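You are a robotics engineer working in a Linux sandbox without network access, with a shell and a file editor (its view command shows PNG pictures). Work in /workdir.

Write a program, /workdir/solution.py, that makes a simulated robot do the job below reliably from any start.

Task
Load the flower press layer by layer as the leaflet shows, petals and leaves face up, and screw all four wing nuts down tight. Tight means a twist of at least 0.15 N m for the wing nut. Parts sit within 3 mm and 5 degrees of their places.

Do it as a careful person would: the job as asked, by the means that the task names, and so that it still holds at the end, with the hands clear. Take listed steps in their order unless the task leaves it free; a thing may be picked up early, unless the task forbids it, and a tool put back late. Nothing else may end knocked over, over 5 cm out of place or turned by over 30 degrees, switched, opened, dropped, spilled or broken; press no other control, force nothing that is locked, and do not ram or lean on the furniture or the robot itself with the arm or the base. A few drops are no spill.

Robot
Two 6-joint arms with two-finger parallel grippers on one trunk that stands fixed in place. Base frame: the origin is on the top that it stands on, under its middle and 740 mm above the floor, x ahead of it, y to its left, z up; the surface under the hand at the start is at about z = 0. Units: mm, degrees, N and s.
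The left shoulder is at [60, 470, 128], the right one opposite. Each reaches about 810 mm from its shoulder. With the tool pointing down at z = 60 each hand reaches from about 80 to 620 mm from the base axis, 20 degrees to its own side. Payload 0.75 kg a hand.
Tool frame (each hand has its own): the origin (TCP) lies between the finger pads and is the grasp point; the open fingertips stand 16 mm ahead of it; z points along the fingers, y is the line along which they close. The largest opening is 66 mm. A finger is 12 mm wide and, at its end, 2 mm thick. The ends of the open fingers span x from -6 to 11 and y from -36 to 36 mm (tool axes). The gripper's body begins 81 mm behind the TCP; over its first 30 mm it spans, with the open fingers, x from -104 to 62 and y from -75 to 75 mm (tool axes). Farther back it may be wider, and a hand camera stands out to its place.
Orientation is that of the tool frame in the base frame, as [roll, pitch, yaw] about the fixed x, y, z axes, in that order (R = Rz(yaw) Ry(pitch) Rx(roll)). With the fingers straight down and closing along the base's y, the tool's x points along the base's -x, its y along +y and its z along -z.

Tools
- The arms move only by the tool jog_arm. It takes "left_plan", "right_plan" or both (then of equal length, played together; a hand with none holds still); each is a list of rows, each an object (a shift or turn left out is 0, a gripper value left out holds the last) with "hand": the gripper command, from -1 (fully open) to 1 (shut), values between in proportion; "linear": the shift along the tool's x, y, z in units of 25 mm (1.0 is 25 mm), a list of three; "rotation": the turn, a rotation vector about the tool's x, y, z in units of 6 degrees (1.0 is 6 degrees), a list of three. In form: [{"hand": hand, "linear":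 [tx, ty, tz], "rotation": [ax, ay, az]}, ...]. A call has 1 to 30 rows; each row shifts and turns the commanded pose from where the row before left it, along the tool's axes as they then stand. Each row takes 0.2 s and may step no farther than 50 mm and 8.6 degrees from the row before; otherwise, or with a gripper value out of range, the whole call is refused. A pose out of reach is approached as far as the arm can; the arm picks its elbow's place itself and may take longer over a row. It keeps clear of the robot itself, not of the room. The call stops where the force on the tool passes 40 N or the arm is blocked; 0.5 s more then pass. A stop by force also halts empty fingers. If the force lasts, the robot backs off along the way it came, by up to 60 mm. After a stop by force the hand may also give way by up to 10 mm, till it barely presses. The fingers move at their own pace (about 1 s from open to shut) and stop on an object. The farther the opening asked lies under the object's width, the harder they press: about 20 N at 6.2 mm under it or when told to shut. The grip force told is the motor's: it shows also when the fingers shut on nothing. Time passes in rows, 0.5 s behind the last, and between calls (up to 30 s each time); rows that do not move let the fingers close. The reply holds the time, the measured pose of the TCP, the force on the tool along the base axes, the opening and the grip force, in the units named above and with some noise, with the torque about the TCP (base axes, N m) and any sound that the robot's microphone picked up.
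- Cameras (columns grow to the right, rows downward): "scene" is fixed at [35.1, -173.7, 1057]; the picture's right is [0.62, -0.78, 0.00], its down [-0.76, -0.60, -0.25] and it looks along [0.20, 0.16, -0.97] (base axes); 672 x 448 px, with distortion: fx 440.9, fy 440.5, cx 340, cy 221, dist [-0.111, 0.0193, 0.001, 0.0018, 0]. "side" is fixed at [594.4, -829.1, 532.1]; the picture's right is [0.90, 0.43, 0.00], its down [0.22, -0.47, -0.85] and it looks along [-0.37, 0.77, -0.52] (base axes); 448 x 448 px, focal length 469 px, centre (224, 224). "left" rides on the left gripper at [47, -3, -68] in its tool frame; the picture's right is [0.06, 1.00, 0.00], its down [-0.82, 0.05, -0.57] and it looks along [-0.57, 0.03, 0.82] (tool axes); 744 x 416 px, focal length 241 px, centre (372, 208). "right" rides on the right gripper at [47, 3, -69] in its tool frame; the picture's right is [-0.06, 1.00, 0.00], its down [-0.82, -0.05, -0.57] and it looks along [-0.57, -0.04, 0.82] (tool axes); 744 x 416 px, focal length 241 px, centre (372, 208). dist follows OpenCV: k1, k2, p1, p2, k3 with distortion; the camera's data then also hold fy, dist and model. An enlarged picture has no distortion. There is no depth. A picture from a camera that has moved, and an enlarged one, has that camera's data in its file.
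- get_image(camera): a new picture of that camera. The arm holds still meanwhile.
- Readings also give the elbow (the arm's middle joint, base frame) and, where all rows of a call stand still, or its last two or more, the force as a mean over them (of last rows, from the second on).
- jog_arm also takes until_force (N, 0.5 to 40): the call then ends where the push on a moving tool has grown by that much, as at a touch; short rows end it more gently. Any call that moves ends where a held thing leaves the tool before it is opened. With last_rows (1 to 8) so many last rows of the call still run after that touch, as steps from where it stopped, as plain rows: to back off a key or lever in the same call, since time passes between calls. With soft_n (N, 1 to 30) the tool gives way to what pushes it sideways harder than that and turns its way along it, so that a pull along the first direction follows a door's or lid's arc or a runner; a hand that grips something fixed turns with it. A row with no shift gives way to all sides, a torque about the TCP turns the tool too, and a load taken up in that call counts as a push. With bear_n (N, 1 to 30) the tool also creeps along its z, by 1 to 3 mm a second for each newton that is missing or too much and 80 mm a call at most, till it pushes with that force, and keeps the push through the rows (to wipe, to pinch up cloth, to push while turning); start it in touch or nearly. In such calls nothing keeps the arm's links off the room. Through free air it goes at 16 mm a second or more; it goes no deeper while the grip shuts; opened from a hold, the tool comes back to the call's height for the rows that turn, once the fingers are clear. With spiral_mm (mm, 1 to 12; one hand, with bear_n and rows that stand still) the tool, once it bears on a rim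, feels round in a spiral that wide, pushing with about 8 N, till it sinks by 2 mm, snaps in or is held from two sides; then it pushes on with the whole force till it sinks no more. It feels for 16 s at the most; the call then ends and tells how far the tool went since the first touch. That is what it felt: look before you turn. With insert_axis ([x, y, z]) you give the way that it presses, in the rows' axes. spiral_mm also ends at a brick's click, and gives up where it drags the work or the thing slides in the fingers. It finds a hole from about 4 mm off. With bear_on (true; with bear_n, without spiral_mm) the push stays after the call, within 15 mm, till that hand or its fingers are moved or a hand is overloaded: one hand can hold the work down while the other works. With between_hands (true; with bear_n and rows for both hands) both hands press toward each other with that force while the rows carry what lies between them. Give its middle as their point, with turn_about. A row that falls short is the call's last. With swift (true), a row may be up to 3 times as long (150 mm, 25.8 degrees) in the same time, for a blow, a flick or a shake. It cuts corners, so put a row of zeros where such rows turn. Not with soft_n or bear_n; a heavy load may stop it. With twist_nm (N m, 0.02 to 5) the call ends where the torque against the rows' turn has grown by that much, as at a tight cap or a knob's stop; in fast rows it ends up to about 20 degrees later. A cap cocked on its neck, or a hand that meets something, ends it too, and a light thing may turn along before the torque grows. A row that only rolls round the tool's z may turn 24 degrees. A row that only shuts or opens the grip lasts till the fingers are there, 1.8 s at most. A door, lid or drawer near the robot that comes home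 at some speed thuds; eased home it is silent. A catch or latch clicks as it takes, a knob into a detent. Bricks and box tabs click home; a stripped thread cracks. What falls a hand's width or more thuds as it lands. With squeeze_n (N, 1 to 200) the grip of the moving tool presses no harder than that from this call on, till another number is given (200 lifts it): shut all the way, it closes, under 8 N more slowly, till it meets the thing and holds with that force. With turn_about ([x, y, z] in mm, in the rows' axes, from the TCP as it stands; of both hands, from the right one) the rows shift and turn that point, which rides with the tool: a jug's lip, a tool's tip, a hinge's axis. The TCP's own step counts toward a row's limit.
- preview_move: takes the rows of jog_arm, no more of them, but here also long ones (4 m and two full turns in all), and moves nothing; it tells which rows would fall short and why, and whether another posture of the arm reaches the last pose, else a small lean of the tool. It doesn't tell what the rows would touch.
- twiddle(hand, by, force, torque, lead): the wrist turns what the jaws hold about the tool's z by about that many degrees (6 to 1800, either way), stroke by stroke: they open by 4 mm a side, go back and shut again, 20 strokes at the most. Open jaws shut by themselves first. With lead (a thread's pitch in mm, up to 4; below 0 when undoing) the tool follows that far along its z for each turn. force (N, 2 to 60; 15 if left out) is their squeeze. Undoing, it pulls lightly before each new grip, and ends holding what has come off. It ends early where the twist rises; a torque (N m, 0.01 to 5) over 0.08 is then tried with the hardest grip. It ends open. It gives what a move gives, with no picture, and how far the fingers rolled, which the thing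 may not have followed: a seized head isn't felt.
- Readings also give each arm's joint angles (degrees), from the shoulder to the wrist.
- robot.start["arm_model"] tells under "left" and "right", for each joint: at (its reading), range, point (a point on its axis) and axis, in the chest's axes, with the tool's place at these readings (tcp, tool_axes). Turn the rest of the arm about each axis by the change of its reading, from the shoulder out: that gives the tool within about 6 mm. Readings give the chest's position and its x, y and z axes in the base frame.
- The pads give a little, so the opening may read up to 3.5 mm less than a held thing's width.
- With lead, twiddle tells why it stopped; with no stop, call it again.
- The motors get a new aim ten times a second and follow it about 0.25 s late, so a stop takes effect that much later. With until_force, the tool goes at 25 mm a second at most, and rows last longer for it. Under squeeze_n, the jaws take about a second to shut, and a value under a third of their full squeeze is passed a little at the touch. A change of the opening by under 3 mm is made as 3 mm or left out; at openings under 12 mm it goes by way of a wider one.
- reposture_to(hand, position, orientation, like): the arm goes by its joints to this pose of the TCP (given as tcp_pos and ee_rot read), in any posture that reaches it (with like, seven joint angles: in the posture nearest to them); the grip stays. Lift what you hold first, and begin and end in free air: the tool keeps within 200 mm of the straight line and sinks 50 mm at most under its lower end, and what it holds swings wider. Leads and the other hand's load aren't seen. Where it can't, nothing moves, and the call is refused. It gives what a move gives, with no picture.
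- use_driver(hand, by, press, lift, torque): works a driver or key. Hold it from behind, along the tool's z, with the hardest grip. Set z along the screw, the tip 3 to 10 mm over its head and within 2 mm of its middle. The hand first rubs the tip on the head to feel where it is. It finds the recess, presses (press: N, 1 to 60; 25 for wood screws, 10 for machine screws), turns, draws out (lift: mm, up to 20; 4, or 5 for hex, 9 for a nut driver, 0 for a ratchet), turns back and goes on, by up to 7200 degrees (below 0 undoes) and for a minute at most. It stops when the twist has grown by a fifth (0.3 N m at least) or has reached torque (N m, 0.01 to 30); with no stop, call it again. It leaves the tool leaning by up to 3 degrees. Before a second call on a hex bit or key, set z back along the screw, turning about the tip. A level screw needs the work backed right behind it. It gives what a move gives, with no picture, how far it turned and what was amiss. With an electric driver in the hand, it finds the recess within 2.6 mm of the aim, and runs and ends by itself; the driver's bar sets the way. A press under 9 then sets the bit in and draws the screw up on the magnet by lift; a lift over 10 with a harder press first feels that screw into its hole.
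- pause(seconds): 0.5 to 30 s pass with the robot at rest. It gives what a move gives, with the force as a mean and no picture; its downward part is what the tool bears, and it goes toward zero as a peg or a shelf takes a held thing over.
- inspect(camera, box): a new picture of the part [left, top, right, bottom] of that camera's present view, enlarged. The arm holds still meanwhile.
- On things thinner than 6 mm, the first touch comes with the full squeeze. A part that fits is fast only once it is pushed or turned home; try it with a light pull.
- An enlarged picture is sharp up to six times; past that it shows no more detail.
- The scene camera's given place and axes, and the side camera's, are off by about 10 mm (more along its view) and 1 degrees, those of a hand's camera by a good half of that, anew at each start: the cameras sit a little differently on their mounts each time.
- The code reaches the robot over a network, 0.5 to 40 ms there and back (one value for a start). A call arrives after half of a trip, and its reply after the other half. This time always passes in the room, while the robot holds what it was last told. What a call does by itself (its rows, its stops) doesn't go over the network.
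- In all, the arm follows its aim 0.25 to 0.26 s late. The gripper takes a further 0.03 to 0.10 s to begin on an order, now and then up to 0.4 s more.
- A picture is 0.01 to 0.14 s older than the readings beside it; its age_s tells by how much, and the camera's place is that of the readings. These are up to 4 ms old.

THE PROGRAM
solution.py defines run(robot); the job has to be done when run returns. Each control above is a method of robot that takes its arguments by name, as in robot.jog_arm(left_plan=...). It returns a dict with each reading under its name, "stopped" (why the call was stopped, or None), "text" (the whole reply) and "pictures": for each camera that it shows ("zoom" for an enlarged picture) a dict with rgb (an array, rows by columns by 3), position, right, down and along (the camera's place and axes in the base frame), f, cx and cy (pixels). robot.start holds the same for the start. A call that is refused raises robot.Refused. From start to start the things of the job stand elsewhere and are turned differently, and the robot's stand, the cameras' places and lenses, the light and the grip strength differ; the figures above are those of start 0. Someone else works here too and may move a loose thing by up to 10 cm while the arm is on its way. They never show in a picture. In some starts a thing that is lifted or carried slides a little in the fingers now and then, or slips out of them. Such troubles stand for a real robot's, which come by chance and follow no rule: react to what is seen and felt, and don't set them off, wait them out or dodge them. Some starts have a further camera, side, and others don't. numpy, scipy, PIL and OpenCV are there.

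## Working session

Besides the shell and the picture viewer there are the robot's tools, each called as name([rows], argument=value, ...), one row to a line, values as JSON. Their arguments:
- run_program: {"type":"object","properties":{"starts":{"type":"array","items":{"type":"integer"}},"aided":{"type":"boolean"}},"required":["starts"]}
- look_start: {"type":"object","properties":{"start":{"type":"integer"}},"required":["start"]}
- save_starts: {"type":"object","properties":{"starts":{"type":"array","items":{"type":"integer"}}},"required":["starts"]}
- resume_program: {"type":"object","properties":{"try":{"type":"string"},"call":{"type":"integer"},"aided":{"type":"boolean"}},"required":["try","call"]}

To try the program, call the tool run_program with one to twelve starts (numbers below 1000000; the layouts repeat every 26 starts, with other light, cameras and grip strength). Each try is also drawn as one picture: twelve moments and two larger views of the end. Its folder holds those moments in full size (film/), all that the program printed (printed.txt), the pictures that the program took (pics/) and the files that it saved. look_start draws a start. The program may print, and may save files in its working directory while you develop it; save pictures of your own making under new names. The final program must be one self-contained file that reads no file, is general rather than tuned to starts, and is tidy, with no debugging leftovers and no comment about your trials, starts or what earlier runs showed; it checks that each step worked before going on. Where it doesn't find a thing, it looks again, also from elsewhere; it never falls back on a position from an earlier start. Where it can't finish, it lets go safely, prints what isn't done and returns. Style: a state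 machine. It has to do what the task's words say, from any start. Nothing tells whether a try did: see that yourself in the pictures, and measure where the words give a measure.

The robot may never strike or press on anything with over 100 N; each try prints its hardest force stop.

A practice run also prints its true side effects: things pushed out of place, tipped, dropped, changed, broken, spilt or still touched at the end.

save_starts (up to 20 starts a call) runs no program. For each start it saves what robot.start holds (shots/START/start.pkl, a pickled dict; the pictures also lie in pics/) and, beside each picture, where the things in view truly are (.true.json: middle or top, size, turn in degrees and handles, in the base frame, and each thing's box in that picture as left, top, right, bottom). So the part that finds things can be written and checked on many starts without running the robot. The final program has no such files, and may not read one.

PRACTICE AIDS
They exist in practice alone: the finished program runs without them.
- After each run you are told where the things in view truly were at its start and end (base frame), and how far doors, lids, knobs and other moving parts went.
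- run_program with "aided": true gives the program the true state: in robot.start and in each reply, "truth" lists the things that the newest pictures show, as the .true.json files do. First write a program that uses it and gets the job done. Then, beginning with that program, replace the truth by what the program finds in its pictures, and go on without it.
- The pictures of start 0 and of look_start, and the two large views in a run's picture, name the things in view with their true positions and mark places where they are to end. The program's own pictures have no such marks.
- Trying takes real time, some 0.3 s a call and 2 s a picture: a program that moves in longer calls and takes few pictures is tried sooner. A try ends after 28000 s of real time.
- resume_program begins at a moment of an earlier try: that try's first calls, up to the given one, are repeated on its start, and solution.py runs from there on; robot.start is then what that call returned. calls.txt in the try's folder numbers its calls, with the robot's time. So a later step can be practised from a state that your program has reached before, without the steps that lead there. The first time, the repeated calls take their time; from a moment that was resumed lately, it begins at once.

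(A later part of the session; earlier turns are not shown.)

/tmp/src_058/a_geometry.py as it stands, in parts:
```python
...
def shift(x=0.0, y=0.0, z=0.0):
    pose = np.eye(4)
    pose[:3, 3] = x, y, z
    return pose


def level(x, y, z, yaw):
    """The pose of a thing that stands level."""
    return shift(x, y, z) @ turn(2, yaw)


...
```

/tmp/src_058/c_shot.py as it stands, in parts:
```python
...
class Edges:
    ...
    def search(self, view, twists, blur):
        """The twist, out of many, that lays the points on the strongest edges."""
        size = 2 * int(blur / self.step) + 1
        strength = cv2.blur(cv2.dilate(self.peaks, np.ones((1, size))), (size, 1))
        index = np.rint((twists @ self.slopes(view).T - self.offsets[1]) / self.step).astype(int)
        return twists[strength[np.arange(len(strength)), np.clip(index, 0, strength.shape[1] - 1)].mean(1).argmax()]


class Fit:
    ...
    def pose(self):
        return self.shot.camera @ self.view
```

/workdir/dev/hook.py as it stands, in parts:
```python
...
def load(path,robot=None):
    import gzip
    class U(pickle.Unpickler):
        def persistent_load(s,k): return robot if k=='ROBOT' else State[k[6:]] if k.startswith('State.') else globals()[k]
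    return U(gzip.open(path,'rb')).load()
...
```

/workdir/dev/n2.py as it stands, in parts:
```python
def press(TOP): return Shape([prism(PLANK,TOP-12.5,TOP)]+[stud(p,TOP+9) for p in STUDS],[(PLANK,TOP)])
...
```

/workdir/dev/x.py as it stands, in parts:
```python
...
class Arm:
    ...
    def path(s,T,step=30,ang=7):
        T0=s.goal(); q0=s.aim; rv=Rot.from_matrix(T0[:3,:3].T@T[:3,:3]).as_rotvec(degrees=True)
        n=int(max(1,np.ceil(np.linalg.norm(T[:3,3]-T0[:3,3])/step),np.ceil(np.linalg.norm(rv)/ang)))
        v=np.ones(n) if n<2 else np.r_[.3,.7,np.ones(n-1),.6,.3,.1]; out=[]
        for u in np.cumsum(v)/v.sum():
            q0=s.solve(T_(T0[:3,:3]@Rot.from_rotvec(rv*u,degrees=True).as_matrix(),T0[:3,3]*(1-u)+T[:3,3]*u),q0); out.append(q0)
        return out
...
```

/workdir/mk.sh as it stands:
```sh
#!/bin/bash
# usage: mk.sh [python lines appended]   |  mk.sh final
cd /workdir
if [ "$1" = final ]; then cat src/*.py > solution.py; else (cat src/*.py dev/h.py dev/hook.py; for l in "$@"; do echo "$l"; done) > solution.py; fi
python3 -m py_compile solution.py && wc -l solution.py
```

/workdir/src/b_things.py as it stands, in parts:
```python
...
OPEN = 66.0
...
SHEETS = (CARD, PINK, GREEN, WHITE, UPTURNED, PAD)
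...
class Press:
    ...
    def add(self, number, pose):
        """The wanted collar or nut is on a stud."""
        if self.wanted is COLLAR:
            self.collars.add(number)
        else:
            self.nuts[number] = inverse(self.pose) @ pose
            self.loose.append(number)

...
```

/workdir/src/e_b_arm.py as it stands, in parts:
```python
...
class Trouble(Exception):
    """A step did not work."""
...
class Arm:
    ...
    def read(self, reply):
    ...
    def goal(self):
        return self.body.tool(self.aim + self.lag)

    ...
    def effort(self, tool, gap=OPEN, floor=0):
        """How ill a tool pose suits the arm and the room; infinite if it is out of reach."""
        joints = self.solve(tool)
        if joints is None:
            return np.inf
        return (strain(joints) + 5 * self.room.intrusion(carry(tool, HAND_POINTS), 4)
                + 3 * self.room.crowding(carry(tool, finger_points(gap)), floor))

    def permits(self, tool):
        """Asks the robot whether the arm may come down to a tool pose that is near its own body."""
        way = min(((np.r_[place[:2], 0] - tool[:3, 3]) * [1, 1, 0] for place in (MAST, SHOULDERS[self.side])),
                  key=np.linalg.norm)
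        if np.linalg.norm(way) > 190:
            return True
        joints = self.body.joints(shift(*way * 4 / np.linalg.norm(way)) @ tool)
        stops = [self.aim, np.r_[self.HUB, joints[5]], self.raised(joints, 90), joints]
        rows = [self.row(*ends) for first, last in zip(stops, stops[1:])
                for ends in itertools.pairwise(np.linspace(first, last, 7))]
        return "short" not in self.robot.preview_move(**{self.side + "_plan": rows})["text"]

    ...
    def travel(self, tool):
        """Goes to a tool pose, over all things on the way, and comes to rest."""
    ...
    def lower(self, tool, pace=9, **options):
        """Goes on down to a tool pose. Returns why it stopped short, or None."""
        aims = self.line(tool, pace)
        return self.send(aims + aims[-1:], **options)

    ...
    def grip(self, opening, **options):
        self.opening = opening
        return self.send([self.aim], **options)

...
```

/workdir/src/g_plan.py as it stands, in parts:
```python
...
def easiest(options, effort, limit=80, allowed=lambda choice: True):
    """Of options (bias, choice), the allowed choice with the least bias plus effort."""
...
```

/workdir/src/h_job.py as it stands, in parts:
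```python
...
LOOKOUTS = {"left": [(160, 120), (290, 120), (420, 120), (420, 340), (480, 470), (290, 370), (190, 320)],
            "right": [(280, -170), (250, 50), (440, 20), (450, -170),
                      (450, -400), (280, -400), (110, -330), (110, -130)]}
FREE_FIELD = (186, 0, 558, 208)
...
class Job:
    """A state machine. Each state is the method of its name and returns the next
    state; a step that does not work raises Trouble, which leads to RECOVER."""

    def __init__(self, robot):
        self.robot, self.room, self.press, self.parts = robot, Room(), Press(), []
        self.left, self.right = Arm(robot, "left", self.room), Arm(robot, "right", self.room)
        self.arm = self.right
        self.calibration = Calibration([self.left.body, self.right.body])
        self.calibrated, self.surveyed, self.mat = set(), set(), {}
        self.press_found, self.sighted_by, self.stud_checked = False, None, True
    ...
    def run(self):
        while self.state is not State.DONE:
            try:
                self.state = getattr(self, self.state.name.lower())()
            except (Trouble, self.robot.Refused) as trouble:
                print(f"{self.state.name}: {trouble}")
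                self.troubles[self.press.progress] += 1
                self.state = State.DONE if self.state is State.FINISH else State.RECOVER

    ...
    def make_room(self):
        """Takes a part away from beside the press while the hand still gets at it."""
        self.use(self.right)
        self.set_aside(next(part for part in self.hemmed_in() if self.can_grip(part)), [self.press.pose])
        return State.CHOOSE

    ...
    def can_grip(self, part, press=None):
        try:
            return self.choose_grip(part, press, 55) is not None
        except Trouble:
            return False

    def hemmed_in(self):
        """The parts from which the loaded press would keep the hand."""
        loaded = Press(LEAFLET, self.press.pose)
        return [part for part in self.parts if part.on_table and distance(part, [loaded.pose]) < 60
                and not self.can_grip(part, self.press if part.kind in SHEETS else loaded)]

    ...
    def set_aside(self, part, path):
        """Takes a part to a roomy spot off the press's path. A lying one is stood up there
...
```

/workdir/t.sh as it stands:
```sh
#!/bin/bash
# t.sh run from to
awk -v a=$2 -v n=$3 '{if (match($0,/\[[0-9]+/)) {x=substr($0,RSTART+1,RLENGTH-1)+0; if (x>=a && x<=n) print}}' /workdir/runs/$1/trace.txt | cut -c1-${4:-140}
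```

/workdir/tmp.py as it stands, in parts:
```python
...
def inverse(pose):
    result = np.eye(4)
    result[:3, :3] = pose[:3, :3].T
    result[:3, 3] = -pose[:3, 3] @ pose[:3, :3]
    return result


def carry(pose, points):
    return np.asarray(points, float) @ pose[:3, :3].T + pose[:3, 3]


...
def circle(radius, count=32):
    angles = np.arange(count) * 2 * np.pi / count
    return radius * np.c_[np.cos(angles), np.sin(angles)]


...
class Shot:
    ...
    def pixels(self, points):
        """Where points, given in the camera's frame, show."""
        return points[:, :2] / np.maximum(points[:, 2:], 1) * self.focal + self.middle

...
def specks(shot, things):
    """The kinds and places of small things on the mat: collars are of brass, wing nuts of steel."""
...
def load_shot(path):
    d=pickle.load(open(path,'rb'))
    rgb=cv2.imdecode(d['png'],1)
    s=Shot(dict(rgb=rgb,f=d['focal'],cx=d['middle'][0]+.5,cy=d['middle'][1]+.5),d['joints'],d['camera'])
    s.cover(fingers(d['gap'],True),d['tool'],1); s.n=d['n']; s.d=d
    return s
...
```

```bash
cd /workdir && grep -E '==|!!|^\[.*parts' runs/059_start212/trace.txt | awk -F'[][ ]' '$2>=470 && $2<=900' | cut -c1-460; echo; grep -E '==|!!|^\[.*parts' runs/059_start218/trace.txt | awk -F'[][ ]' '$2>=200 && $2<=560' | cut -c1-400
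```

```text
[473 725s] == SIGHT_PRESS left L5 C0 N0 (235.9 -41.1 1.5 y-26.1 t0.0)
[477 728s] == LAY_LAYER left L6 C0 N0 (236.0 -40.9 1.7 y-26.1 t0.0)
[504 780s] !! TROUBLE stopped in row 9 (left hand): the held thing left the tool; the commanded pose is now the measured one
[504 780s] == RECOVER left L6 C0 N0 (236.0 -40.9 1.7 y-26.1 t0.0)
[507 783s] == FIND_PRESS left L6 C0 N0 (236.0 -40.9 1.7 y-26.1 t0.0)
[511 792s] == SURVEY left L6 C0 N0 (235.9 -40.1 0.0 y-26.1 t0.0)
[527 822s] parts pad(433.6 427.2 8.5 y1.0 t2.1)
[527 822s] == SIGHT_PRESS left L6 C0 N0 (235.9 -40.1 0.0 y-26.1 t0.0)
[531 835s] == LAY_LAYER left L7 C0 N0 (235.9 -40.8 1.4 y-26.1 t0.0)
[531 835s] !! TROUBLE there is no room for the hand
[531 835s] == RECOVER left L7 C0 N0 (235.9 -40.8 1.4 y-26.1 t0.0)
[533 837s] == FIND_PRESS left L7 C0 N0 (235.9 -40.8 1.4 y-26.1 t0.0)
[538 846s] == SURVEY left L7 C0 N0 (235.9 -40.4 0.0 y-26.0 t0.0)
[554 877s] parts pad(427.6 421.9 14.5 y2.0 t0.3)
[554 877s] == SIGHT_PRESS left L7 C0 N0 (235.9 -40.4 0.0 y-26.0 t0.0)
[558 890s] == LAY_LAYER left L7 C0 N0 (235.7 -40.8 1.4 y-26.1 t0.0)
[588 942s] == SIGHT_PRESS left L7 C0 N0 (235.7 -40.8 1.4 y-26.1 t0.0)
[594 956s] == SIGHT_PRESS right L8 C0 N0 (235.9 -40.7 1.6 y-26.0 t0.0)
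[597 962s] == LAY_LAYER right L8 C0 N0 (234.2 -39.8 -0.1 y-25.9 t0.0)
[626 1007s] == SIGHT_PRESS right L8 C0 N0 (234.2 -39.8 -0.1 y-25.9 t0.0)
[630 1010s] == SET_COLLAR right L9 C0 N0 (234.4 -39.2 -0.3 y-25.9 t0.0)
[663 1057s] == SET_COLLAR right L9 C1 N0 (234.1 -39.4 -0.0 y-25.9 t0.0)
[696 1104s] == SET_COLLAR right L9 C2 N0 (234.5 -39.4 0.5 y-25.8 t0.0)
[730 1154s] !! TROUBLE no collar is to be seen
[730 1154s] == RECOVER right L9 C3 N0 (234.0 -39.9 0.4 y-26.0 t0.0)
[732 1156s] == FIND_PRESS right L9 C3 N0 (234.0 -39.9 0.4 y-26.0 t0.0)
[736 1160s] == SURVEY right L9 C3 N0 (233.2 -39.3 0.0 y-26.1 t0.0)
[756 1186s] parts wing nut(249.2 -219.2 10.1 y-38.2 t118.6) wing nut(369.8 -327.1 6.8 y127.1 t90.0) wing nut(137.8 -248.8 6.7 y-100.4 t90.0) wing nut(77.9 -44.8 6.6 y-146.2 t87.1)
[756 1186s] == CHECK_STUD right L9 C3 N0 (233.2 -39.3 0.0 y-26.1 t0.0)
[761 1198s] !! TROUBLE no collar is to be seen
[761 1198s] == RECOVER right L9 C3 N0 (234.2 -38.2 0.7 y-26.7 t0.0)
[763 1200s] == FIND_PRESS right L9 C3 N0 (234.2 -38.2 0.7 y-26.7 t0.0)
[767 1204s] == SURVEY right L9 C3 N0 (233.9 -40.0 0.0 y-26.1 t0.0)
[788 1228s] parts wing nut(248.8 -219.2 10.2 y-38.2 t117.8) wing nut(369.5 -327.4 7.0 y127.1 t90.4) collar(163.8 167.5 0.2 y0.0 t0.1) wing nut(139.4 -249.6 6.5 y-99.8 t89.1) wing nut(77.1 -44.8 7.1 y-146.2 t88.8)
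[788 1228s] == CHECK_STUD right L9 C3 N0 (233.9 -40.0 0.0 y-26.1 t0.0)
[791 1234s] == FETCH_PART right L9 C3 N0 (234.7 -38.0 0.4 y-26.2 t0.0)
[816 1269s] == SET_COLLAR right L9 C3 N0 (234.7 -38.0 0.4 y-26.2 t0.0)
[855 1309s] == FETCH_PART right L9 C4 N0 (234.8 -38.2 0.0 y-26.3 t0.0)
[895 1370s] == FETCH_PART right L9 C4 N0 (234.8 -38.2 0.0 y-26.3 t0.0)

[206 382s] == SIGHT_PRESS left L0 C0 N0 (187.2 -65.7 -0.0 y62.0 t0.0)
[210 385s] == LAY_LAYER left L1 C0 N0 (187.1 -66.0 -0.1 y61.9 t0.0)
[237 420s] !! TROUBLE the pink blotter hangs aslant in the fingers
[237 420s] == RECOVER left L1 C0 N0 (187.1 -66.0 -0.1 y61.9 t0.0)
[244 434s] == FIND_PRESS left L1 C0 N0 (187.1 -66.0 -0.1 y61.9 t0.0)
[257 456s] == SURVEY left L1 C0 N0 (187.2 -66.1 0.0 y62.0 t0.0)
[271 483s] parts card(226.9 211.1 17.1 y173.4 t0.2) card(237.4 300.8 16.8 y174.8 t0.4) card(250.1 394.4 11.3 y169.9 t3.3) white blotter(389.6 101.5 19.0 y174.9 t0.1) pink blotter(401.2 190.7 17.7 y171.0 t0.4) pad(414.4 281.6 16.0 y173.2 t0.1) green blotter(422.0 368.8 18.1 y175.1 t0.7)
[271 483s] == SIGHT_PRESS left L1 C0 N0 (187.2 -66.1 0.0 y62.0 t0.0)
[274 489s] == LAY_LAYER left L1 C0 N0 (187.3 -65.8 -0.2 y61.9 t0.0)
[312 558s] == SIGHT_PRESS left L1 C0 N0 (187.3 -65.8 -0.2 y61.9 t0.0)
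[316 561s] == LAY_LAYER left L2 C0 N0 (187.2 -65.7 -0.1 y61.9 t0.0)
[352 629s] == SIGHT_PRESS left L2 C0 N0 (187.2 -65.7 -0.1 y61.9 t0.0)
[356 632s] == LAY_LAYER left L3 C0 N0 (186.9 -66.1 -0.3 y61.9 t0.0)
[386 675s] == SIGHT_PRESS left L3 C0 N0 (186.9 -66.1 -0.3 y61.9 t0.0)
[390 678s] == LAY_LAYER left L4 C0 N0 (187.1 -65.8 -0.2 y62.0 t0.0)
[420 720s] == SIGHT_PRESS left L4 C0 N0 (187.1 -65.8 -0.2 y62.0 t0.0)
[424 723s] == LAY_LAYER left L5 C0 N0 (187.1 -66.1 -0.3 y61.9 t0.0)
[457 782s] == SIGHT_PRESS left L5 C0 N0 (187.1 -66.1 -0.3 y61.9 t0.0)
[461 784s] == LAY_LAYER left L6 C0 N0 (187.1 -65.9 -0.1 y61.9 t0.0)
[461 784s] !! TROUBLE there is no room for the hand
[461 784s] == RECOVER left L6 C0 N0 (187.1 -65.9 -0.1 y61.9 t0.0)
[463 787s] == FIND_PRESS left L6 C0 N0 (187.1 -65.9 -0.1 y61.9 t0.0)
[467 795s] == SURVEY left L6 C0 N0 (188.4 -65.0 0.0 y62.1 t0.0)
[481 824s] parts card(248.3 390.6 16.6 y171.8 t0.3) pad(415.0 281.1 16.1 y173.2 t0.1)
[481 824s] == SIGHT_PRESS left L6 C0 N0 (188.4 -65.0 0.0 y62.1 t0.0)
[484 830s] == LAY_LAYER left L6 C0 N0 (187.1 -66.0 -0.3 y61.9 t0.0)
[516 878s] == SIGHT_PRESS left L6 C0 N0 (187.1 -66.0 -0.3 y61.9 t0.0)
[520 880s] == LAY_LAYER left L7 C0 N0 (187.1 -65.8 -0.2 y61.9 t0.0)
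[552 927s] == SIGHT_PRESS left L7 C0 N0 (187.1 -65.8 -0.2 y61.9 t0.0)
[558 938s] == SIGHT_PRESS right L8 C0 N0 (187.0 -66.2 -0.4 y61.9 t0.0)
```

```bash
cd /workdir && cat dev/l0.py dev/room.py | head -60; ls runs/059_start212/sh | awk -F. '$1>=736 && $1<=790' | tr '\n' ' '; ./t.sh 059_start212 736 790 | grep -v '==' | head -30
```

```text
def load_shot(path):
    d=pickle.load(open(path,'rb'))
    rgb=cv2.imdecode(d['png'],1)
    s=Shot(dict(rgb=rgb,f=d['focal'],cx=d['middle'][0]+.5,cy=d['middle'][1]+.5),d['joints'],d['camera'])
    s.cover(fingers(d['gap'],True),d['tool'],1); s.n=d['n']; s.d=d
    return s
def shots_of(run,state,side=None):
    for f in sorted(glob.glob(f'/workdir/runs/{run}/sh/*.pkl')):
        d=pickle.load(open(f,'rb'))
        if d['state']==state and side in (None,d['side']): yield f
def room_img(job,pts=None,scale=1.5):
    r=job.room; h=r.tight
    im=cv2.applyColorMap(np.clip(h*2.5,0,255).astype(np.uint8),cv2.COLORMAP_VIRIDIS)
    if pts is not None:
        for p in pts:
            c=r.cells(p); bad=r.at(r.snug,p[None])[0]+4>p[2]
            if bad or np.random.rand()<.3: im[c[0],c[1]]=(0,0,255) if bad else (255,255,255)
    im=im[20:320,100:580][::-1,::-1]
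    return cv2.resize(im,None,fx=scale,fy=scale,interpolation=cv2.INTER_NEAREST)
def terms(arm,tool,gap=OPEN,floor=0):
    j=arm.solve(tool)
    if j is None: return 'unreachable %s'%(arm.body.joints(tool))
    return 'strain %.0f intr %.1f crowd %d joints %s'%(strain(j),arm.room.intrusion(carry(tool,HAND_POINTS),4),arm.room.crowding(carry(tool,finger_points(gap)),floor),np.rint(j))
def st(run,n): 
    job=load(glob.glob(f'/workdir/runs/{run}/st/{n:04d}_*')[0]); job.mind(); return job
def last_before(run,n,name):
    return max(int(os.path.basename(f)[:4]) for f in glob.glob(f'/workdir/runs/{run}/st/*_{name}.pkl') if int(os.path.basename(f)[:4])<=n)
0736.pkl 0738.pkl 0739.pkl 0740.pkl 0742.pkl 0744.pkl 0746.pkl 0748.pkl 0750.pkl 0752.pkl 0753.pkl 0755.pkl 0756.pkl 0760.pkl 0761.pkl 0766.pkl 0767.pkl 0769.pkl 0770.pkl 0771.pkl 0773.pkl 0774.pkl 0776.pkl 0778.pkl 0780.pkl 0782.pkl 0784.pkl 0785.pkl 0787.pkl 0788.pkl 0790.pkl     [736] find_press press s=0.96 n=528 (233.2 -39.3 0.5 y-26.1 t1.3) 
    [739] fit_small_part wing_nut s=0.95 n=134 (249.2 -219.2 10.1 y-38.2 t118.6) 
    [740] fit_small_part wing_nut s=0.92 n=100 (369.8 -327.1 6.8 y127.1 t90.0) 
    [753] fit_small_part wing_nut s=0.94 n=187 (137.8 -248.8 6.7 y-100.4 t90.0) 
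    [756] fit_small_part wing_nut s=0.84 n=142 (77.9 -44.8 6.6 y-146.2 t87.1) 
[756 1186s] parts wing nut(249.2 -219.2 10.1 y-38.2 t118.6) wing nut(369.8 -327.1 6.8 y127.1 t90.0) wing nut(137.8 -248.8 6.7 y-100.4 t90.0)
    [760] sight press s=0.88 n=380 (233.9 -38.7 0.7 y-26.7 t0.5) 
    [761] count_part collar s=0.14 n=298 (162.8 -32.5 56.5 y-26.7 t0.0) 
[761 1198s] !! TROUBLE no collar is to be seen
    [767] find_press press s=0.95 n=528 (234.0 -40.0 0.2 y-26.1 t1.1) 
    [770] fit_small_part wing_nut s=0.88 n=138 (248.8 -219.2 10.2 y-38.2 t117.8) 
    [771] fit_small_part wing_nut s=0.91 n=99 (369.5 -327.4 7.0 y127.1 t90.4) 
    [774] fit_small_part collar s=0.98 n=162 (163.8 167.5 0.2 y0.0 t0.1) 
    [785] fit_small_part wing_nut s=0.77 n=140 (139.4 -249.6 6.5 y-99.8 t89.1) 
    [788] fit_small_part wing_nut s=0.80 n=145 (77.1 -44.8 7.1 y-146.2 t88.8) 
[788 1228s] parts wing nut(248.8 -219.2 10.2 y-38.2 t117.8) wing nut(369.5 -327.4 7.0 y127.1 t90.4) collar(163.8 167.5 0.2 y0.0 t0.1) wing n
    [790] sight press s=0.80 n=278 (234.2 -38.3 0.4 y-26.2 t0.5) 
```

```bash
cd /workdir && cat > dev/t2.py <<'E'
ims=[]
for n in (742,744,773,755):
    s=load_shot(f'runs/059_start212/sh/{n:04d}.pkl')
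    im=np.ascontiguousarray(s.rgb[...,::-1]).copy()
    p=s.pixels(carry(inverse(s.camera),[[163,167,5]]))[0]
    cv2.circle(im,tuple(np.rint(p).astype(int)),25,(0,0,255),1)
    cv2.putText(im,str(n),(5,20),0,.7,(255,0,255),2)
    ims.append(im); print(n,p,list(specks(s,[])))
cv2.imwrite('v/a.jpg',np.vstack([np.hstack(ims[:2]),np.hstack(ims[2:])]))
E
cat solution.py dev/l0.py dev/room.py dev/t2.py > tmp.py && python3 tmp.py
```

```text
742 [545.04 244.04] []
744 [1056.09 -525.12] []
773 [641.02 174.87] [(Kind(name='collar', shape=<__main__.Shape object at 0x7f9fc6215d00>, height=9, opening=38, squeeze=12), array([163.62, 167.61,   6.  ]))]
755 [773.57 225.14] [(Kind(name='wing nut', shape=<__main__.Shape object at 0x7f9fc622b950>, height=19, opening=42, squeeze=12), array([ 72.07, -36.86,   6.  ])), (Kind(name='wing nut', shape=<__main__.Shape object at 0x7f9fc622b950>, height=19, opening=42, squeeze=12), array([ 132.08, -248.57,    6.  ])), (Kind(name='wing nut', shape=<__main__.Shape object at 0x7f9fc622b950>, height=19, opening=42, squeeze=12), array([ 243.91, -224.34,    6.  ]))]
```

View /workdir/v/a.jpg

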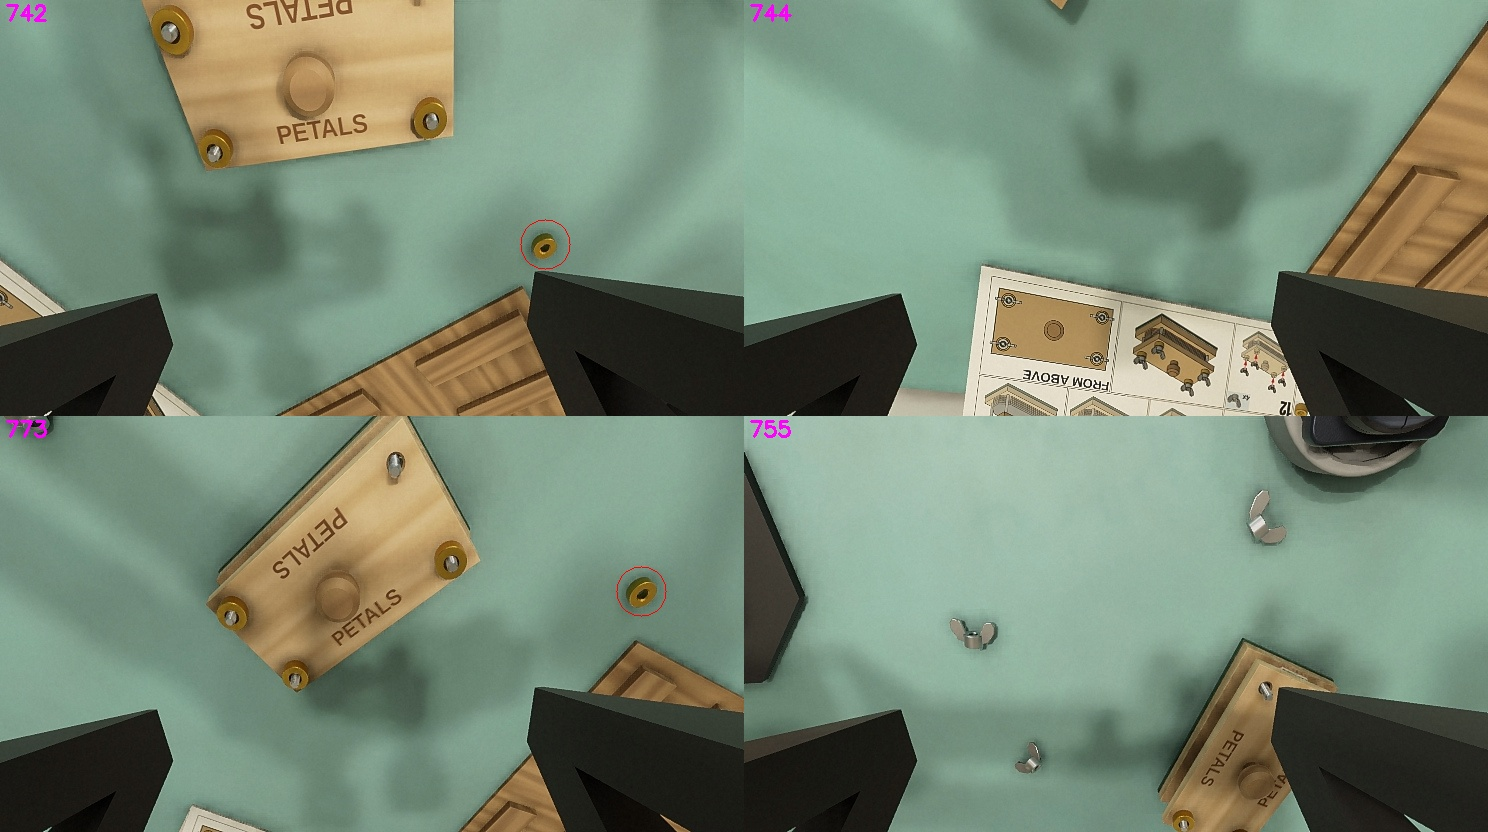

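```bash
cd /workdir && python3 - <<'E'
import sys; sys.path.insert(0,'dev'); from sub import *
sub('e_b_arm.py',
'''        """Asks the robot whether the arm may come down to a tool pose that is near its own body."""''',
'''        """Asks the robot whether the arm may come down to a tool pose that is near its own body.
        The other arm does not count, since it will be parked."""''',
'''        return "short" not in self.robot.preview_move(**{self.side + "_plan": rows})["text"]''',
'''        answer = self.robot.preview_move(**{self.side + "_plan": rows})["text"]
        return "short" not in answer or "other arm" in answer''')
sub('h_job.py',
'''            "right": [(280, -170), (250, 50), (440, 20), (450, -170),
                      (450, -400), (280, -400), (110, -330), (110, -130)]}''',
'''            "right": [(280, -170), (150, 80), (270, 50), (440, 20), (450, -170),
                      (450, -400), (280, -400), (110, -330), (110, -130)]}''',
'''        self.set_aside(next(part for part in self.hemmed_in() if self.can_grip(part)), [self.press.pose])
''',
'''        part = next(filter(self.can_grip, self.hemmed_in()), None)
        if part:
            self.set_aside(part, [self.press.pose])
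''',
'''            except (Trouble, self.robot.Refused) as trouble:''',
'''            except Exception as trouble:''',
'''    state; a step that does not work raises Trouble, which leads to RECOVER."""''',
'''    state. A step that does not work raises Trouble; that, a refused call or any
    other error leads to RECOVER."""''')
E
cat > dev/slips.py <<'E'
import glob,re,numpy as np,os
for run in sorted(glob.glob('/workdir/runs/0[3-9]*')):
    if not os.path.exists(run+'/trace.txt'): continue
    tr=open(run+'/trace.txt').read().split('\n'); log={int(l.split()[0]):l for l in open(run+'/log.txt') if l[0].isdigit() and l.split()[0].isdigit()}
    last=None
    for l in tr:
        m=re.match(r'\[(\d+) (\d+)s\] == (\w+) (\w+) (L\d C\d N\d) \((\S+) (\S+)',l)
        if m: last=m
        m=re.match(r'\[(\d+) (\d+)s\] !! TROUBLE .*(held thing|not in the fingers|aslant)',l)
        if m and last:
            n=int(m[1]); k=n
            while k in log and 'jog_arm' not in log[k]: k-=1
            if k not in log: continue
            p=re.search(r'\} \[(\S+), (\S+), (\S+)\]',log[k])
            if not p: continue
            p=np.array([float(v) for v in p.groups()])
            # time since grip
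            g=k
            while g in log and 'squeeze_n' not in log[g]: g-=1
            dt=float(log[k].split()[2])-float(log[g].split()[2]) if g in log else -1
            print(os.path.basename(run),n,last[3],last[5],m[3],'d=%.0f z=%.0f dt=%.1f'%(np.hypot(p[0]-float(last[6]),p[1]-float(last[7])),p[2],dt))
E
python3 dev/slips.py
```

```text
035_start5 97 MOVE_PRESS L0 C0 N0 held thing d=131 z=41 dt=4.4
035_start5 135 MOVE_PRESS L0 C0 N0 held thing d=120 z=40 dt=3.6
035_start5 173 MOVE_PRESS L0 C0 N0 held thing d=124 z=42 dt=3.2
035_start5 214 MOVE_PRESS L0 C0 N0 held thing d=117 z=41 dt=3.1
035_start5 252 MOVE_PRESS L0 C0 N0 held thing d=120 z=40 dt=3.0
035_start9 60 MOVE_PRESS L0 C0 N0 held thing d=108 z=37 dt=2.6
036_start0 68 MOVE_PRESS L0 C0 N0 held thing d=56 z=38 dt=3.3
036_start0 112 MOVE_PRESS L0 C0 N0 held thing d=50 z=39 dt=3.3
036_start0 157 MOVE_PRESS L0 C0 N0 held thing d=42 z=39 dt=3.0
036_start0 198 MOVE_PRESS L0 C0 N0 held thing d=63 z=41 dt=3.7
036_start0 241 MOVE_PRESS L0 C0 N0 held thing d=70 z=37 dt=3.1
036_start1 85 MOVE_PRESS L0 C0 N0 held thing d=106 z=35 dt=3.4
036_start1 126 MOVE_PRESS L0 C0 N0 held thing d=122 z=33 dt=3.9
036_start1 166 MOVE_PRESS L0 C0 N0 held thing d=111 z=34 dt=3.7
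036_start1 205 MOVE_PRESS L0 C0 N0 held thing d=108 z=36 dt=3.4
036_start1 245 MOVE_PRESS L0 C0 N0 held thing d=108 z=35 dt=3.5
036_start12 125 MOVE_PRESS L0 C0 N0 held thing d=56 z=37 dt=3.2
036_start12 165 MOVE_PRESS L0 C0 N0 held thing d=68 z=38 dt=3.3
036_start12 222 MOVE_PRESS L0 C0 N0 held thing d=98 z=35 dt=3.0
036_start12 264 MOVE_PRESS L0 C0 N0 held thing d=99 z=33 dt=3.0
036_start12 302 MOVE_PRESS L0 C0 N0 held thing d=98 z=35 dt=3.0
036_start2 93 MOVE_PRESS L0 C0 N0 held thing d=30 z=41 dt=4.1
036_start2 116 MOVE_PRESS L0 C0 N0 held thing d=31 z=40 dt=4.2
036_start2 143 MOVE_PRESS L0 C0 N0 held thing d=30 z=41 dt=4.1
036_start2 171 MOVE_PRESS L0 C0 N0 held thing d=140 z=39 dt=4.6
036_start2 213 MOVE_PRESS L0 C0 N0 held thing d=134 z=37 dt=3.9
036_start22 103 MOVE_PRESS L0 C0 N0 held thing d=87 z=39 dt=3.5
036_start22 150 MOVE_PRESS L0 C0 N0 held thing d=84 z=39 dt=3.1
036_start22 193 MOVE_PRESS L0 C0 N0 held thing d=81 z=43 dt=3.0
036_start22 234 MOVE_PRESS L0 C0 N0 held thing d=94 z=43 dt=3.3
036_start22 273 MOVE_PRESS L0 C0 N0 held thing d=87 z=45 dt=3.4
036_start23 84 MOVE_PRESS L0 C0 N0 held thing d=62 z=43 dt=4.1
036_start23 122 MOVE_PRESS L0 C0 N0 held thing d=66 z=41 dt=4.1
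036_start23 163 MOVE_PRESS L0 C0 N0 held thing d=68 z=42 dt=4.2
036_start23 203 MOVE_PRESS L0 C0 N0 held thing d=74 z=41 dt=4.0
036_start23 243 MOVE_PRESS L0 C0 N0 not in the fingers d=205 z=31 dt=1.6
036_start23 284 MOVE_PRESS L0 C0 N0 held thing d=117 z=41 dt=5.0
036_start25 147 MOVE_PRESS L0 C0 N0 held thing d=114 z=39 dt=4.6
036_start25 171 MOVE_PRESS L0 C0 N0 held thing d=97 z=38 dt=3.5
036_start25 195 MOVE_PRESS L0 C0 N0 held thing d=23 z=38 dt=4.5
036_start25 220 MOVE_PRESS L0 C0 N0 held thing d=130 z=30 dt=3.9
036_start25 263 MOVE_PRESS L0 C0 N0 held thing d=126 z=32 dt=3.7
036_start3 65 MOVE_PRESS L0 C0 N0 held thing d=144 z=37 dt=4.5
036_start3 106 MOVE_PRESS L0 C0 N0 held thing d=146 z=39 dt=4.0
036_start4 95 MOVE_PRESS L0 C0 N0 held thing d=41 z=42 dt=3.7
036_start4 142 MOVE_PRESS L0 C0 N0 held thing d=90 z=42 dt=3.5
036_start4 169 MOVE_PRESS L0 C0 N0 held thing d=103 z=42 dt=3.9
036_start4 199 MOVE_PRESS L0 C0 N0 held thing d=96 z=38 dt=3.1
036_start4 244 MOVE_PRESS L0 C0 N0 held thing d=94 z=38 dt=3.0
036_start5 107 MOVE_PRESS L0 C0 N0 held thing d=42 z=37 dt=4.3
036_start5 149 MOVE_PRESS L0 C0 N0 held thing d=53 z=37 dt=4.3
036_start5 189 MOVE_PRESS L0 C0 N0 held thing d=54 z=37 dt=4.2
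036_start5 246 MOVE_PRESS L0 C0 N0 held thing d=63 z=37 dt=4.0
036_start5 285 MOVE_PRESS L0 C0 N0 held thing d=69 z=37 dt=4.4
036_start7 102 MOVE_PRESS L0 C0 N0 held thing d=79 z=40 dt=3.4
036_start7 142 MOVE_PRESS L0 C0 N0 held thing d=77 z=39 dt=3.6
036_start7 222 MOVE_PRESS L0 C0 N0 held thing d=69 z=41 dt=2.8
038_start8 67 MOVE_PRESS L0 C0 N0 not in the fingers d=111 z=24 dt=1.6
038_start8 773 LAY_LAYER L8 C0 N0 not in the fingers d=97 z=124 dt=12.9
042_start8 667 START_NUT L9 C4 N0 held thing d=64 z=114 dt=36.5
042_start8 743 START_NUT L9 C4 N0 not in the fingers d=65 z=91 dt=39.7
046_start2 424 LAY_LAYER L6 C0 N0 held thing d=95 z=111 dt=9.4
046_start3 1046 FETCH_PART L9 C4 N2 not in the fingers d=190 z=57 dt=9.3
046_start3 1089 FETCH_PART L9 C4 N2 not in the fingers d=189 z=57 dt=9.4
046_start3 1134 FETCH_PART L9 C4 N2 not in the fingers d=188 z=56 dt=9.5
046_start4 528 LAY_LAYER L6 C0 N0 aslant d=9 z=115 dt=18.3
046_start7 1090 FETCH_PART L9 C4 N3 not in the fingers d=354 z=34 dt=1.8
048_start12 688 SET_COLLAR L9 C1 N0 held thing d=42 z=128 dt=6.5
048_start2 312 LAY_LAYER L3 C0 N0 held thing d=507 z=132 dt=6.5
048_start2 1073 FETCH_PART L9 C4 N2 held thing d=153 z=79 dt=3.5
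048_start25 127 MOVE_PRESS L0 C0 N0 held thing d=200 z=51 dt=4.3
048_start25 234 MOVE_PRESS L0 C0 N0 held thing d=137 z=16 dt=1.6
048_start25 635 LAY_LAYER L6 C0 N0 held thing d=403 z=90 dt=8.8
048_start3 278 LAY_LAYER L1 C0 N0 aslant d=16 z=93 dt=31.0
048_start9 384 LAY_LAYER L6 C0 N0 aslant d=6 z=120 dt=12.8
048_start9 434 LAY_LAYER L6 C0 N0 aslant d=7 z=120 dt=12.7
048_start9 485 LAY_LAYER L6 C0 N0 aslant d=7 z=120 dt=12.9
051_start1 431 LAY_LAYER L5 C0 N0 held thing d=267 z=142 dt=4.1
051_start1 877 FETCH_PART L9 C4 N1 held thing d=190 z=59 dt=3.9
051_start10 289 LAY_LAYER L3 C0 N0 held thing d=86 z=135 dt=8.3
051_start11 363 LAY_LAYER L4 C0 N0 aslant d=22 z=90 dt=27.5
051_start11 765 SET_COLLAR L9 C2 N0 aslant d=58 z=126 dt=43.7
051_start11 1316 START_NUT L9 C4 N3 held thing d=79 z=115 dt=45.9
051_start12 615 SET_COLLAR L9 C1 N0 held thing d=189 z=57 dt=3.5
051_start12 697 SET_COLLAR L9 C2 N0 held thing d=191 z=61 dt=3.9
051_start12 989 FETCH_PART L9 C4 N1 not in the fingers d=142 z=21 dt=1.5
051_start22 310 LAY_LAYER L2 C0 N0 held thing d=7 z=103 dt=26.2
051_start22 351 LAY_LAYER L3 C0 N0 held thing d=425 z=96 dt=4.1
051_start22 1310 FETCH_PART L9 C4 N3 held thing d=387 z=41 dt=13.2
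051_start3 1027 FETCH_PART L9 C4 N2 held thing d=186 z=32 dt=2.3
051_start9 827 FETCH_PART L9 C4 N1 held thing d=219 z=44 dt=3.5
055_start12 405 LAY_LAYER L2 C0 N0 held thing d=8 z=109 dt=16.2
055_start14 335 LAY_LAYER L3 C0 N0 held thing d=205 z=92 dt=11.5
055_start16 1152 FETCH_PART L9 C4 N3 held thing d=438 z=28 dt=1.8
055_start16 1258 FETCH_PART L9 C4 N3 held thing d=490 z=42 dt=9.3
055_start16 1359 FETCH_PART L9 C4 N3 not in the fingers d=495 z=32 dt=1.5
055_start17 403 LAY_LAYER L5 C0 N0 held thing d=12 z=100 dt=14.6
055_start19 239 LAY_LAYER L1 C0 N0 held thing d=13 z=41 dt=28.3
055_start19 1197 START_NUT L9 C4 N3 held thing d=65 z=118 dt=23.3
055_start20 247 LAY_LAYER L1 C0 N0 held thing d=91 z=130 dt=8.0
055_start20 625 LAY_LAYER L7 C0 N0 held thing d=2 z=114 dt=15.7
055_start20 1032 START_NUT L9 C4 N0 held thing d=72 z=112 dt=37.4
055_start20 1513 FETCH_PART L9 C4 N3 held thing d=180 z=64 dt=6.9
055_start21 853 START_NUT L9 C4 N1 held thing d=88 z=150 dt=36.3
055_start24 953 FETCH_PART L9 C4 N1 not in the fingers d=175 z=32 dt=1.6
058_start12 1061 FETCH_PART L9 C4 N2 held thing d=148 z=36 dt=3.7
059_start208 1174 FETCH_PART L9 C4 N3 held thing d=418 z=17 dt=23.6
059_start212 170 MOVE_PRESS L0 C0 N0 held thing d=282 z=62 dt=9.5
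059_start212 504 LAY_LAYER L6 C0 N0 held thing d=12 z=93 dt=32.1
059_start214 374 LAY_LAYER L3 C0 N0 held thing d=90 z=110 dt=13.7
059_start214 503 LAY_LAYER L5 C0 N0 held thing d=89 z=109 dt=5.8
059_start214 663 LAY_LAYER L8 C0 N0 held thing d=276 z=71 dt=3.4
059_start214 1161 FETCH_PART L9 C4 N2 held thing d=287 z=29 dt=2.1
059_start214 1204 FETCH_PART L9 C4 N2 held thing d=279 z=28 dt=1.9
059_start214 1247 FETCH_PART L9 C4 N2 held thing d=275 z=26 dt=1.8
059_start214 1369 START_NUT L9 C4 N2 held thing d=70 z=104 dt=38.7
059_start214 1526 START_NUT L9 C4 N3 held thing d=60 z=108 dt=45.9
059_start218 237 LAY_LAYER L1 C0 N0 aslant d=11 z=92 dt=20.5
059_start218 810 FETCH_PART L9 C4 N0 held thing d=214 z=33 dt=2.4
059_start218 1403 FETCH_PART L9 C4 N3 not in the fingers d=214 z=34 dt=1.5
```

```bash
cd /workdir && for e in 051_start11:1316 055_start19:1197 055_start20:1032 055_start21:853 059_start214:1369 059_start214:1526 048_start12:688 051_start22:310 055_start12:405 055_start17:403 055_start20:625 059_start212:504; do r=${e%:*}; n=${e#*:}; echo "--- $e"; grep -E '==|!!|^\[.*parts' runs/$r/trace.txt | awk -F'[][ ]' -v n=$n '$2>=n' | grep -vE 'RECOVER|FIND_PRESS|SURVEY' | head -5 | cut -c1-230; done
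```

```text
--- 051_start11:1316
[1316 2263s] !! TROUBLE stopped in row 3 (right hand): the held thing left the tool; the commanded pose is now the measured one
--- 055_start19:1197
[1197 2065s] !! TROUBLE stopped in row 5 (right hand): the held thing left the tool; the commanded pose is now the measured one
[1225 2106s] parts
[1225 2106s] == CHECK_STUD right L9 C4 N3 (262.9 -60.6 0.0 y-29.4 t0.0)
[1228 2110s] !! TROUBLE no wing nut is to be seen
[1254 2143s] parts wing nut(184.2 -116.4 6.7 y62.2 t89.7)
--- 055_start20:1032
[1032 1544s] !! TROUBLE stopped in row 11 (right hand): the held thing left the tool; the commanded pose is now the measured one
[1059 1577s] parts wing nut(341.5 -217.8 6.7 y88.1 t83.3) wing nut(268.8 -348.0 7.0 y-161.2 t90.5) wing nut(68.0 -261.1 6.9 y2.5 t90.0)
[1059 1577s] == CHECK_STUD right L9 C4 N0 (260.4 -86.3 0.0 y57.5 t0.0)
[1062 1584s] == RUN_DOWN right L9 C4 N1 (258.9 -86.4 0.1 y57.4 t0.0)
[1110 1681s] == FETCH_PART right L9 C4 N1 (258.6 -86.1 -0.3 y57.2 t0.0)
--- 055_start21:853
[853 1349s] !! TROUBLE stopped in row 6 (right hand): the held thing left the tool; the commanded pose is now the measured one
[878 1384s] parts wing nut(288.1 -349.9 7.0 y77.8 t90.5) wing nut(408.6 -389.0 6.7 y-32.5 t92.8)
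[878 1384s] == CHECK_STUD right L9 C4 N1 (203.5 -81.4 0.0 y83.0 t0.0)
[881 1387s] == RUN_DOWN right L9 C4 N2 (203.9 -81.0 0.8 y83.1 t0.0)
[926 1480s] == FETCH_PART right L9 C4 N2 (203.6 -81.0 0.8 y83.0 t0.0)
--- 059_start214:1369
[1369 2166s] !! TROUBLE stopped in row 2 (right hand): the held thing left the tool; the commanded pose is now the measured one
[1396 2207s] parts wing nut(337.5 -316.3 -0.2 y24.6 t0.0)
[1396 2207s] == CHECK_STUD right L9 C4 N2 (237.6 -57.0 0.0 y-19.1 t0.0)
[1403 2226s] == RUN_DOWN right L9 C4 N3 (238.3 -56.5 -0.4 y-19.3 t0.0)
[1465 2351s] == FETCH_PART right L9 C4 N3 (238.6 -56.6 0.6 y-19.2 t0.0)
--- 059_start214:1526
[1526 2448s] !! TROUBLE stopped in row 3 (right hand): the held thing left the tool; the commanded pose is now the measured one
[1553 2485s] parts
[1553 2485s] == CHECK_STUD right L9 C4 N3 (239.3 -62.0 0.0 y-16.8 t0.0)
[1556 2488s] == RUN_DOWN right L9 C4 N4 (239.4 -62.6 -0.7 y-16.9 t0.0)
[1605 2588s] == TIGHTEN right L9 C4 N4 (239.5 -62.5 -1.1 y-17.0 t0.0)
--- 048_start12:688
[688 1143s] !! TROUBLE stopped in row 13 (right hand): the held thing left the tool; the commanded pose is now the measured one
[719 1180s] parts collar(199.8 -85.4 0.3 y-0.0 t0.2) collar(200.9 -230.8 0.3 y-0.0 t0.1) wing nut(268.0 -272.4 7.0 y-110.5 t89.5) wing nut(309.0 -402.0 -0.2 y156.1 t0.1) wing nut(371.2 -412.3 0.3 y168.2 t0.1) collar(94.5 -347.9 -0
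[719 1180s] == CHECK_STUD right L9 C1 N0 (239.2 -40.6 0.0 y147.4 t0.0)
[722 1184s] == FETCH_PART right L9 C1 N0 (238.1 -41.7 0.3 y147.5 t0.0)
[749 1223s] == SET_COLLAR right L9 C1 N0 (238.1 -41.7 0.3 y147.5 t0.0)
--- 051_start22:310
[310 509s] !! TROUBLE stopped in row 8 (left hand): the held thing left the tool; the commanded pose is now the measured one
[333 553s] parts card(199.6 197.8 15.7 y175.8 t0.0) card(209.8 291.9 7.3 y172.1 t3.1) white blotter(356.8 2.5 16.3 y176.0 t0.3) pad(377.1 181.6 14.7 y174.5 t0.2) green blotter(383.0 270.2 15.8 y176.1 t0.1)
[333 553s] == SIGHT_PRESS left L2 C0 N0 (219.9 -114.7 0.0 y152.1 t0.0)
[337 565s] == LAY_LAYER left L3 C0 N0 (219.3 -115.7 0.6 y152.0 t0.0)
[351 590s] !! TROUBLE stopped in row 5 (left hand): the held thing left the tool; the commanded pose is now the measured one
--- 055_start12:405
[405 619s] !! TROUBLE stopped in row 8 (left hand): the held thing left the tool; the commanded pose is now the measured one
[428 660s] parts white blotter(424.8 198.4 17.8 y-2.6 t0.3) green blotter(445.9 466.7 17.5 y-2.6 t0.4) pad(440.1 377.3 17.7 y176.1 t0.3) card(270.2 479.8 17.6 y174.5 t0.1) card(263.9 390.1 18.3 y-2.4 t0.1)
[428 660s] == SIGHT_PRESS left L2 C0 N0 (238.6 -43.4 0.0 y-32.1 t0.0)
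[432 672s] == LAY_LAYER left L3 C0 N0 (238.9 -43.5 -0.6 y-32.1 t0.0)
[476 751s] == SIGHT_PRESS left L3 C0 N0 (238.9 -43.5 -0.6 y-32.1 t0.0)
--- 055_start17:403
[403 638s] !! TROUBLE stopped in row 7 (left hand): the held thing left the tool; the commanded pose is now the measured one
[427 681s] parts pad(393.4 286.4 16.2 y175.2 t0.3) card(224.7 390.8 16.2 y173.7 t0.1)
[427 681s] == SIGHT_PRESS left L5 C0 N0 (254.5 -62.0 0.0 y-29.2 t0.0)
[431 693s] == LAY_LAYER left L6 C0 N0 (254.3 -61.7 0.2 y-29.2 t0.0)
[465 752s] == SIGHT_PRESS left L6 C0 N0 (254.3 -61.7 0.2 y-29.2 t0.0)
--- 055_start20:625
[625 961s] !! TROUBLE stopped in row 5 (left hand): the held thing left the tool; the commanded pose is now the measured one
[647 999s] parts
[647 999s] == SIGHT_PRESS left L7 C0 N0 (253.9 -82.3 0.0 y59.8 t0.0)
[651 1012s] == SIGHT_PRESS right L8 C0 N0 (254.5 -82.0 -0.1 y60.3 t0.0)
[655 1020s] == LAY_LAYER right L8 C0 N0 (253.9 -81.3 0.3 y60.0 t0.0)
--- 059_start212:504
[504 780s] !! TROUBLE stopped in row 9 (left hand): the held thing left the tool; the commanded pose is now the measured one
[527 822s] parts pad(433.6 427.2 8.5 y1.0 t2.1)
[527 822s] == SIGHT_PRESS left L6 C0 N0 (235.9 -40.1 0.0 y-26.1 t0.0)
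[531 835s] == LAY_LAYER left L7 C0 N0 (235.9 -40.8 1.4 y-26.1 t0.0)
[531 835s] !! TROUBLE there is no room for the hand
```

```bash
cd /workdir && cat >> dev/hook.py <<'E'
def SHEET_DROPS(job,offsets):
    """practice only: lets sheets fall near the press, to see what the program makes of it"""
    job.drops=list(offsets); job.dropped=set()
def _install_drops():
    line_up=Job.line_up
    def f(s,goal,grip):
        k=len(s.press.layers)
        if getattr(s,'drops',None) and k not in s.dropped and s.arm.load.kind in SHEETS:
            s.dropped.add(k); x,y,yaw=s.drops.pop(0)
            s.arm.travel(goal@level(x,y,20,yaw)@grip); s.arm.grip(OPEN); s.robot.pause(seconds=1); s.robot.get_image(camera='side') if 'side' in s.robot.start['pictures'] else s.robot.get_image(camera='scene')
            raise Trouble(f'practice drop {x,y,yaw}')
        return line_up(s,goal,grip)
    Job.line_up=f
    hold_over=Job.hold_over
    def g(s,number,wrist):
        k=s.press.progress
        if getattr(s,'small_drops',None) and k not in s.dropped:
            s.dropped.add(k); x,y,h=s.small_drops.pop(0); a=s.arm
            t=easiest([(0,s.press.pose@level(x,y,s.press.top+h,yaw)@inverse(a.hold)) for yaw in range(0,360,20)],lambda t:a.effort(t,40,s.press.top+2),500)
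            a.travel(shift(z=30)@t); a.lower(t); a.grip(40)
            raise Trouble(f'practice drop {x,y,h}')
        return hold_over(s,number,wrist)
    Job.hold_over=g
_install_drops()
def SMALL_DROPS(job,offsets): job.small_drops=list(offsets); job.dropped=set()
E
ls runs/059_start215/st | head -40 | tr '\n' ' '; ls runs/059_start215/pics | head -5; ls runs/059_start2*/pics/000_side.png
```

```text
0002_PREPARE.pkl 0010_FIND_PRESS.pkl 0043_CALIBRATE.pkl 0061_SURVEY.pkl 0085_MOVE_PRESS.pkl 0112_FIND_PRESS.pkl 0117_CALIBRATE.pkl 0141_SURVEY.pkl 0166_SURVEY.pkl 0180_SIGHT_PRESS.pkl 0183_LAY_LAYER.pkl 0213_SIGHT_PRESS.pkl 0217_LAY_LAYER.pkl 0250_SIGHT_PRESS.pkl 0254_LAY_LAYER.pkl 0284_SIGHT_PRESS.pkl 0288_LAY_LAYER.pkl 0324_SIGHT_PRESS.pkl 0328_LAY_LAYER.pkl 0357_SIGHT_PRESS.pkl 0361_LAY_LAYER.pkl 0392_SIGHT_PRESS.pkl 0396_LAY_LAYER.pkl 0427_SIGHT_PRESS.pkl 0431_LAY_LAYER.pkl 0462_SIGHT_PRESS.pkl 0467_SIGHT_PRESS.pkl 0470_LAY_LAYER.pkl 0496_SIGHT_PRESS.pkl 0500_SET_COLLAR.pkl 0526_SET_COLLAR.pkl 0557_SET_COLLAR.pkl 0588_SET_COLLAR.pkl 0618_FETCH_PART.pkl 0644_FETCH_PART.pkl 0669_FETCH_PART.pkl 0697_START_NUT.pkl 0730_RUN_DOWN.pkl 0782_FETCH_PART.pkl 0810_START_NUT.pkl 000_left.json
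000_left.png
000_right.json
000_right.png
000_scene.json
runs/059_start208/pics/000_side.png
runs/059_start209/pics/000_side.png
runs/059_start210/pics/000_side.png
runs/059_start211/pics/000_side.png
runs/059_start212/pics/000_side.png
runs/059_start214/pics/000_side.png
runs/059_start215/pics/000_side.png
runs/059_start218/pics/000_side.png
runs/059_start219/pics/000_side.png
runs/059_start220/pics/000_side.png
runs/059_start224/pics/000_side.png
runs/059_start227/pics/000_side.png
```

```bash
cd /workdir && ./mk.sh 'STOP_AT=lambda j: j.setbacks>2 or len(j.press.layers)>7' 'RESUME="/workdir/runs/059_start215/st/0183_LAY_LAYER.pkl"' 'FIX=lambda j: SHEET_DROPS(j,[(0,65,0),(0,-50,0),(0,7,0),(0,35,0),(0,20,4),(8,0,0),(20,15,0),(0,-25,0)])'
```

```text
2358 solution.py
```

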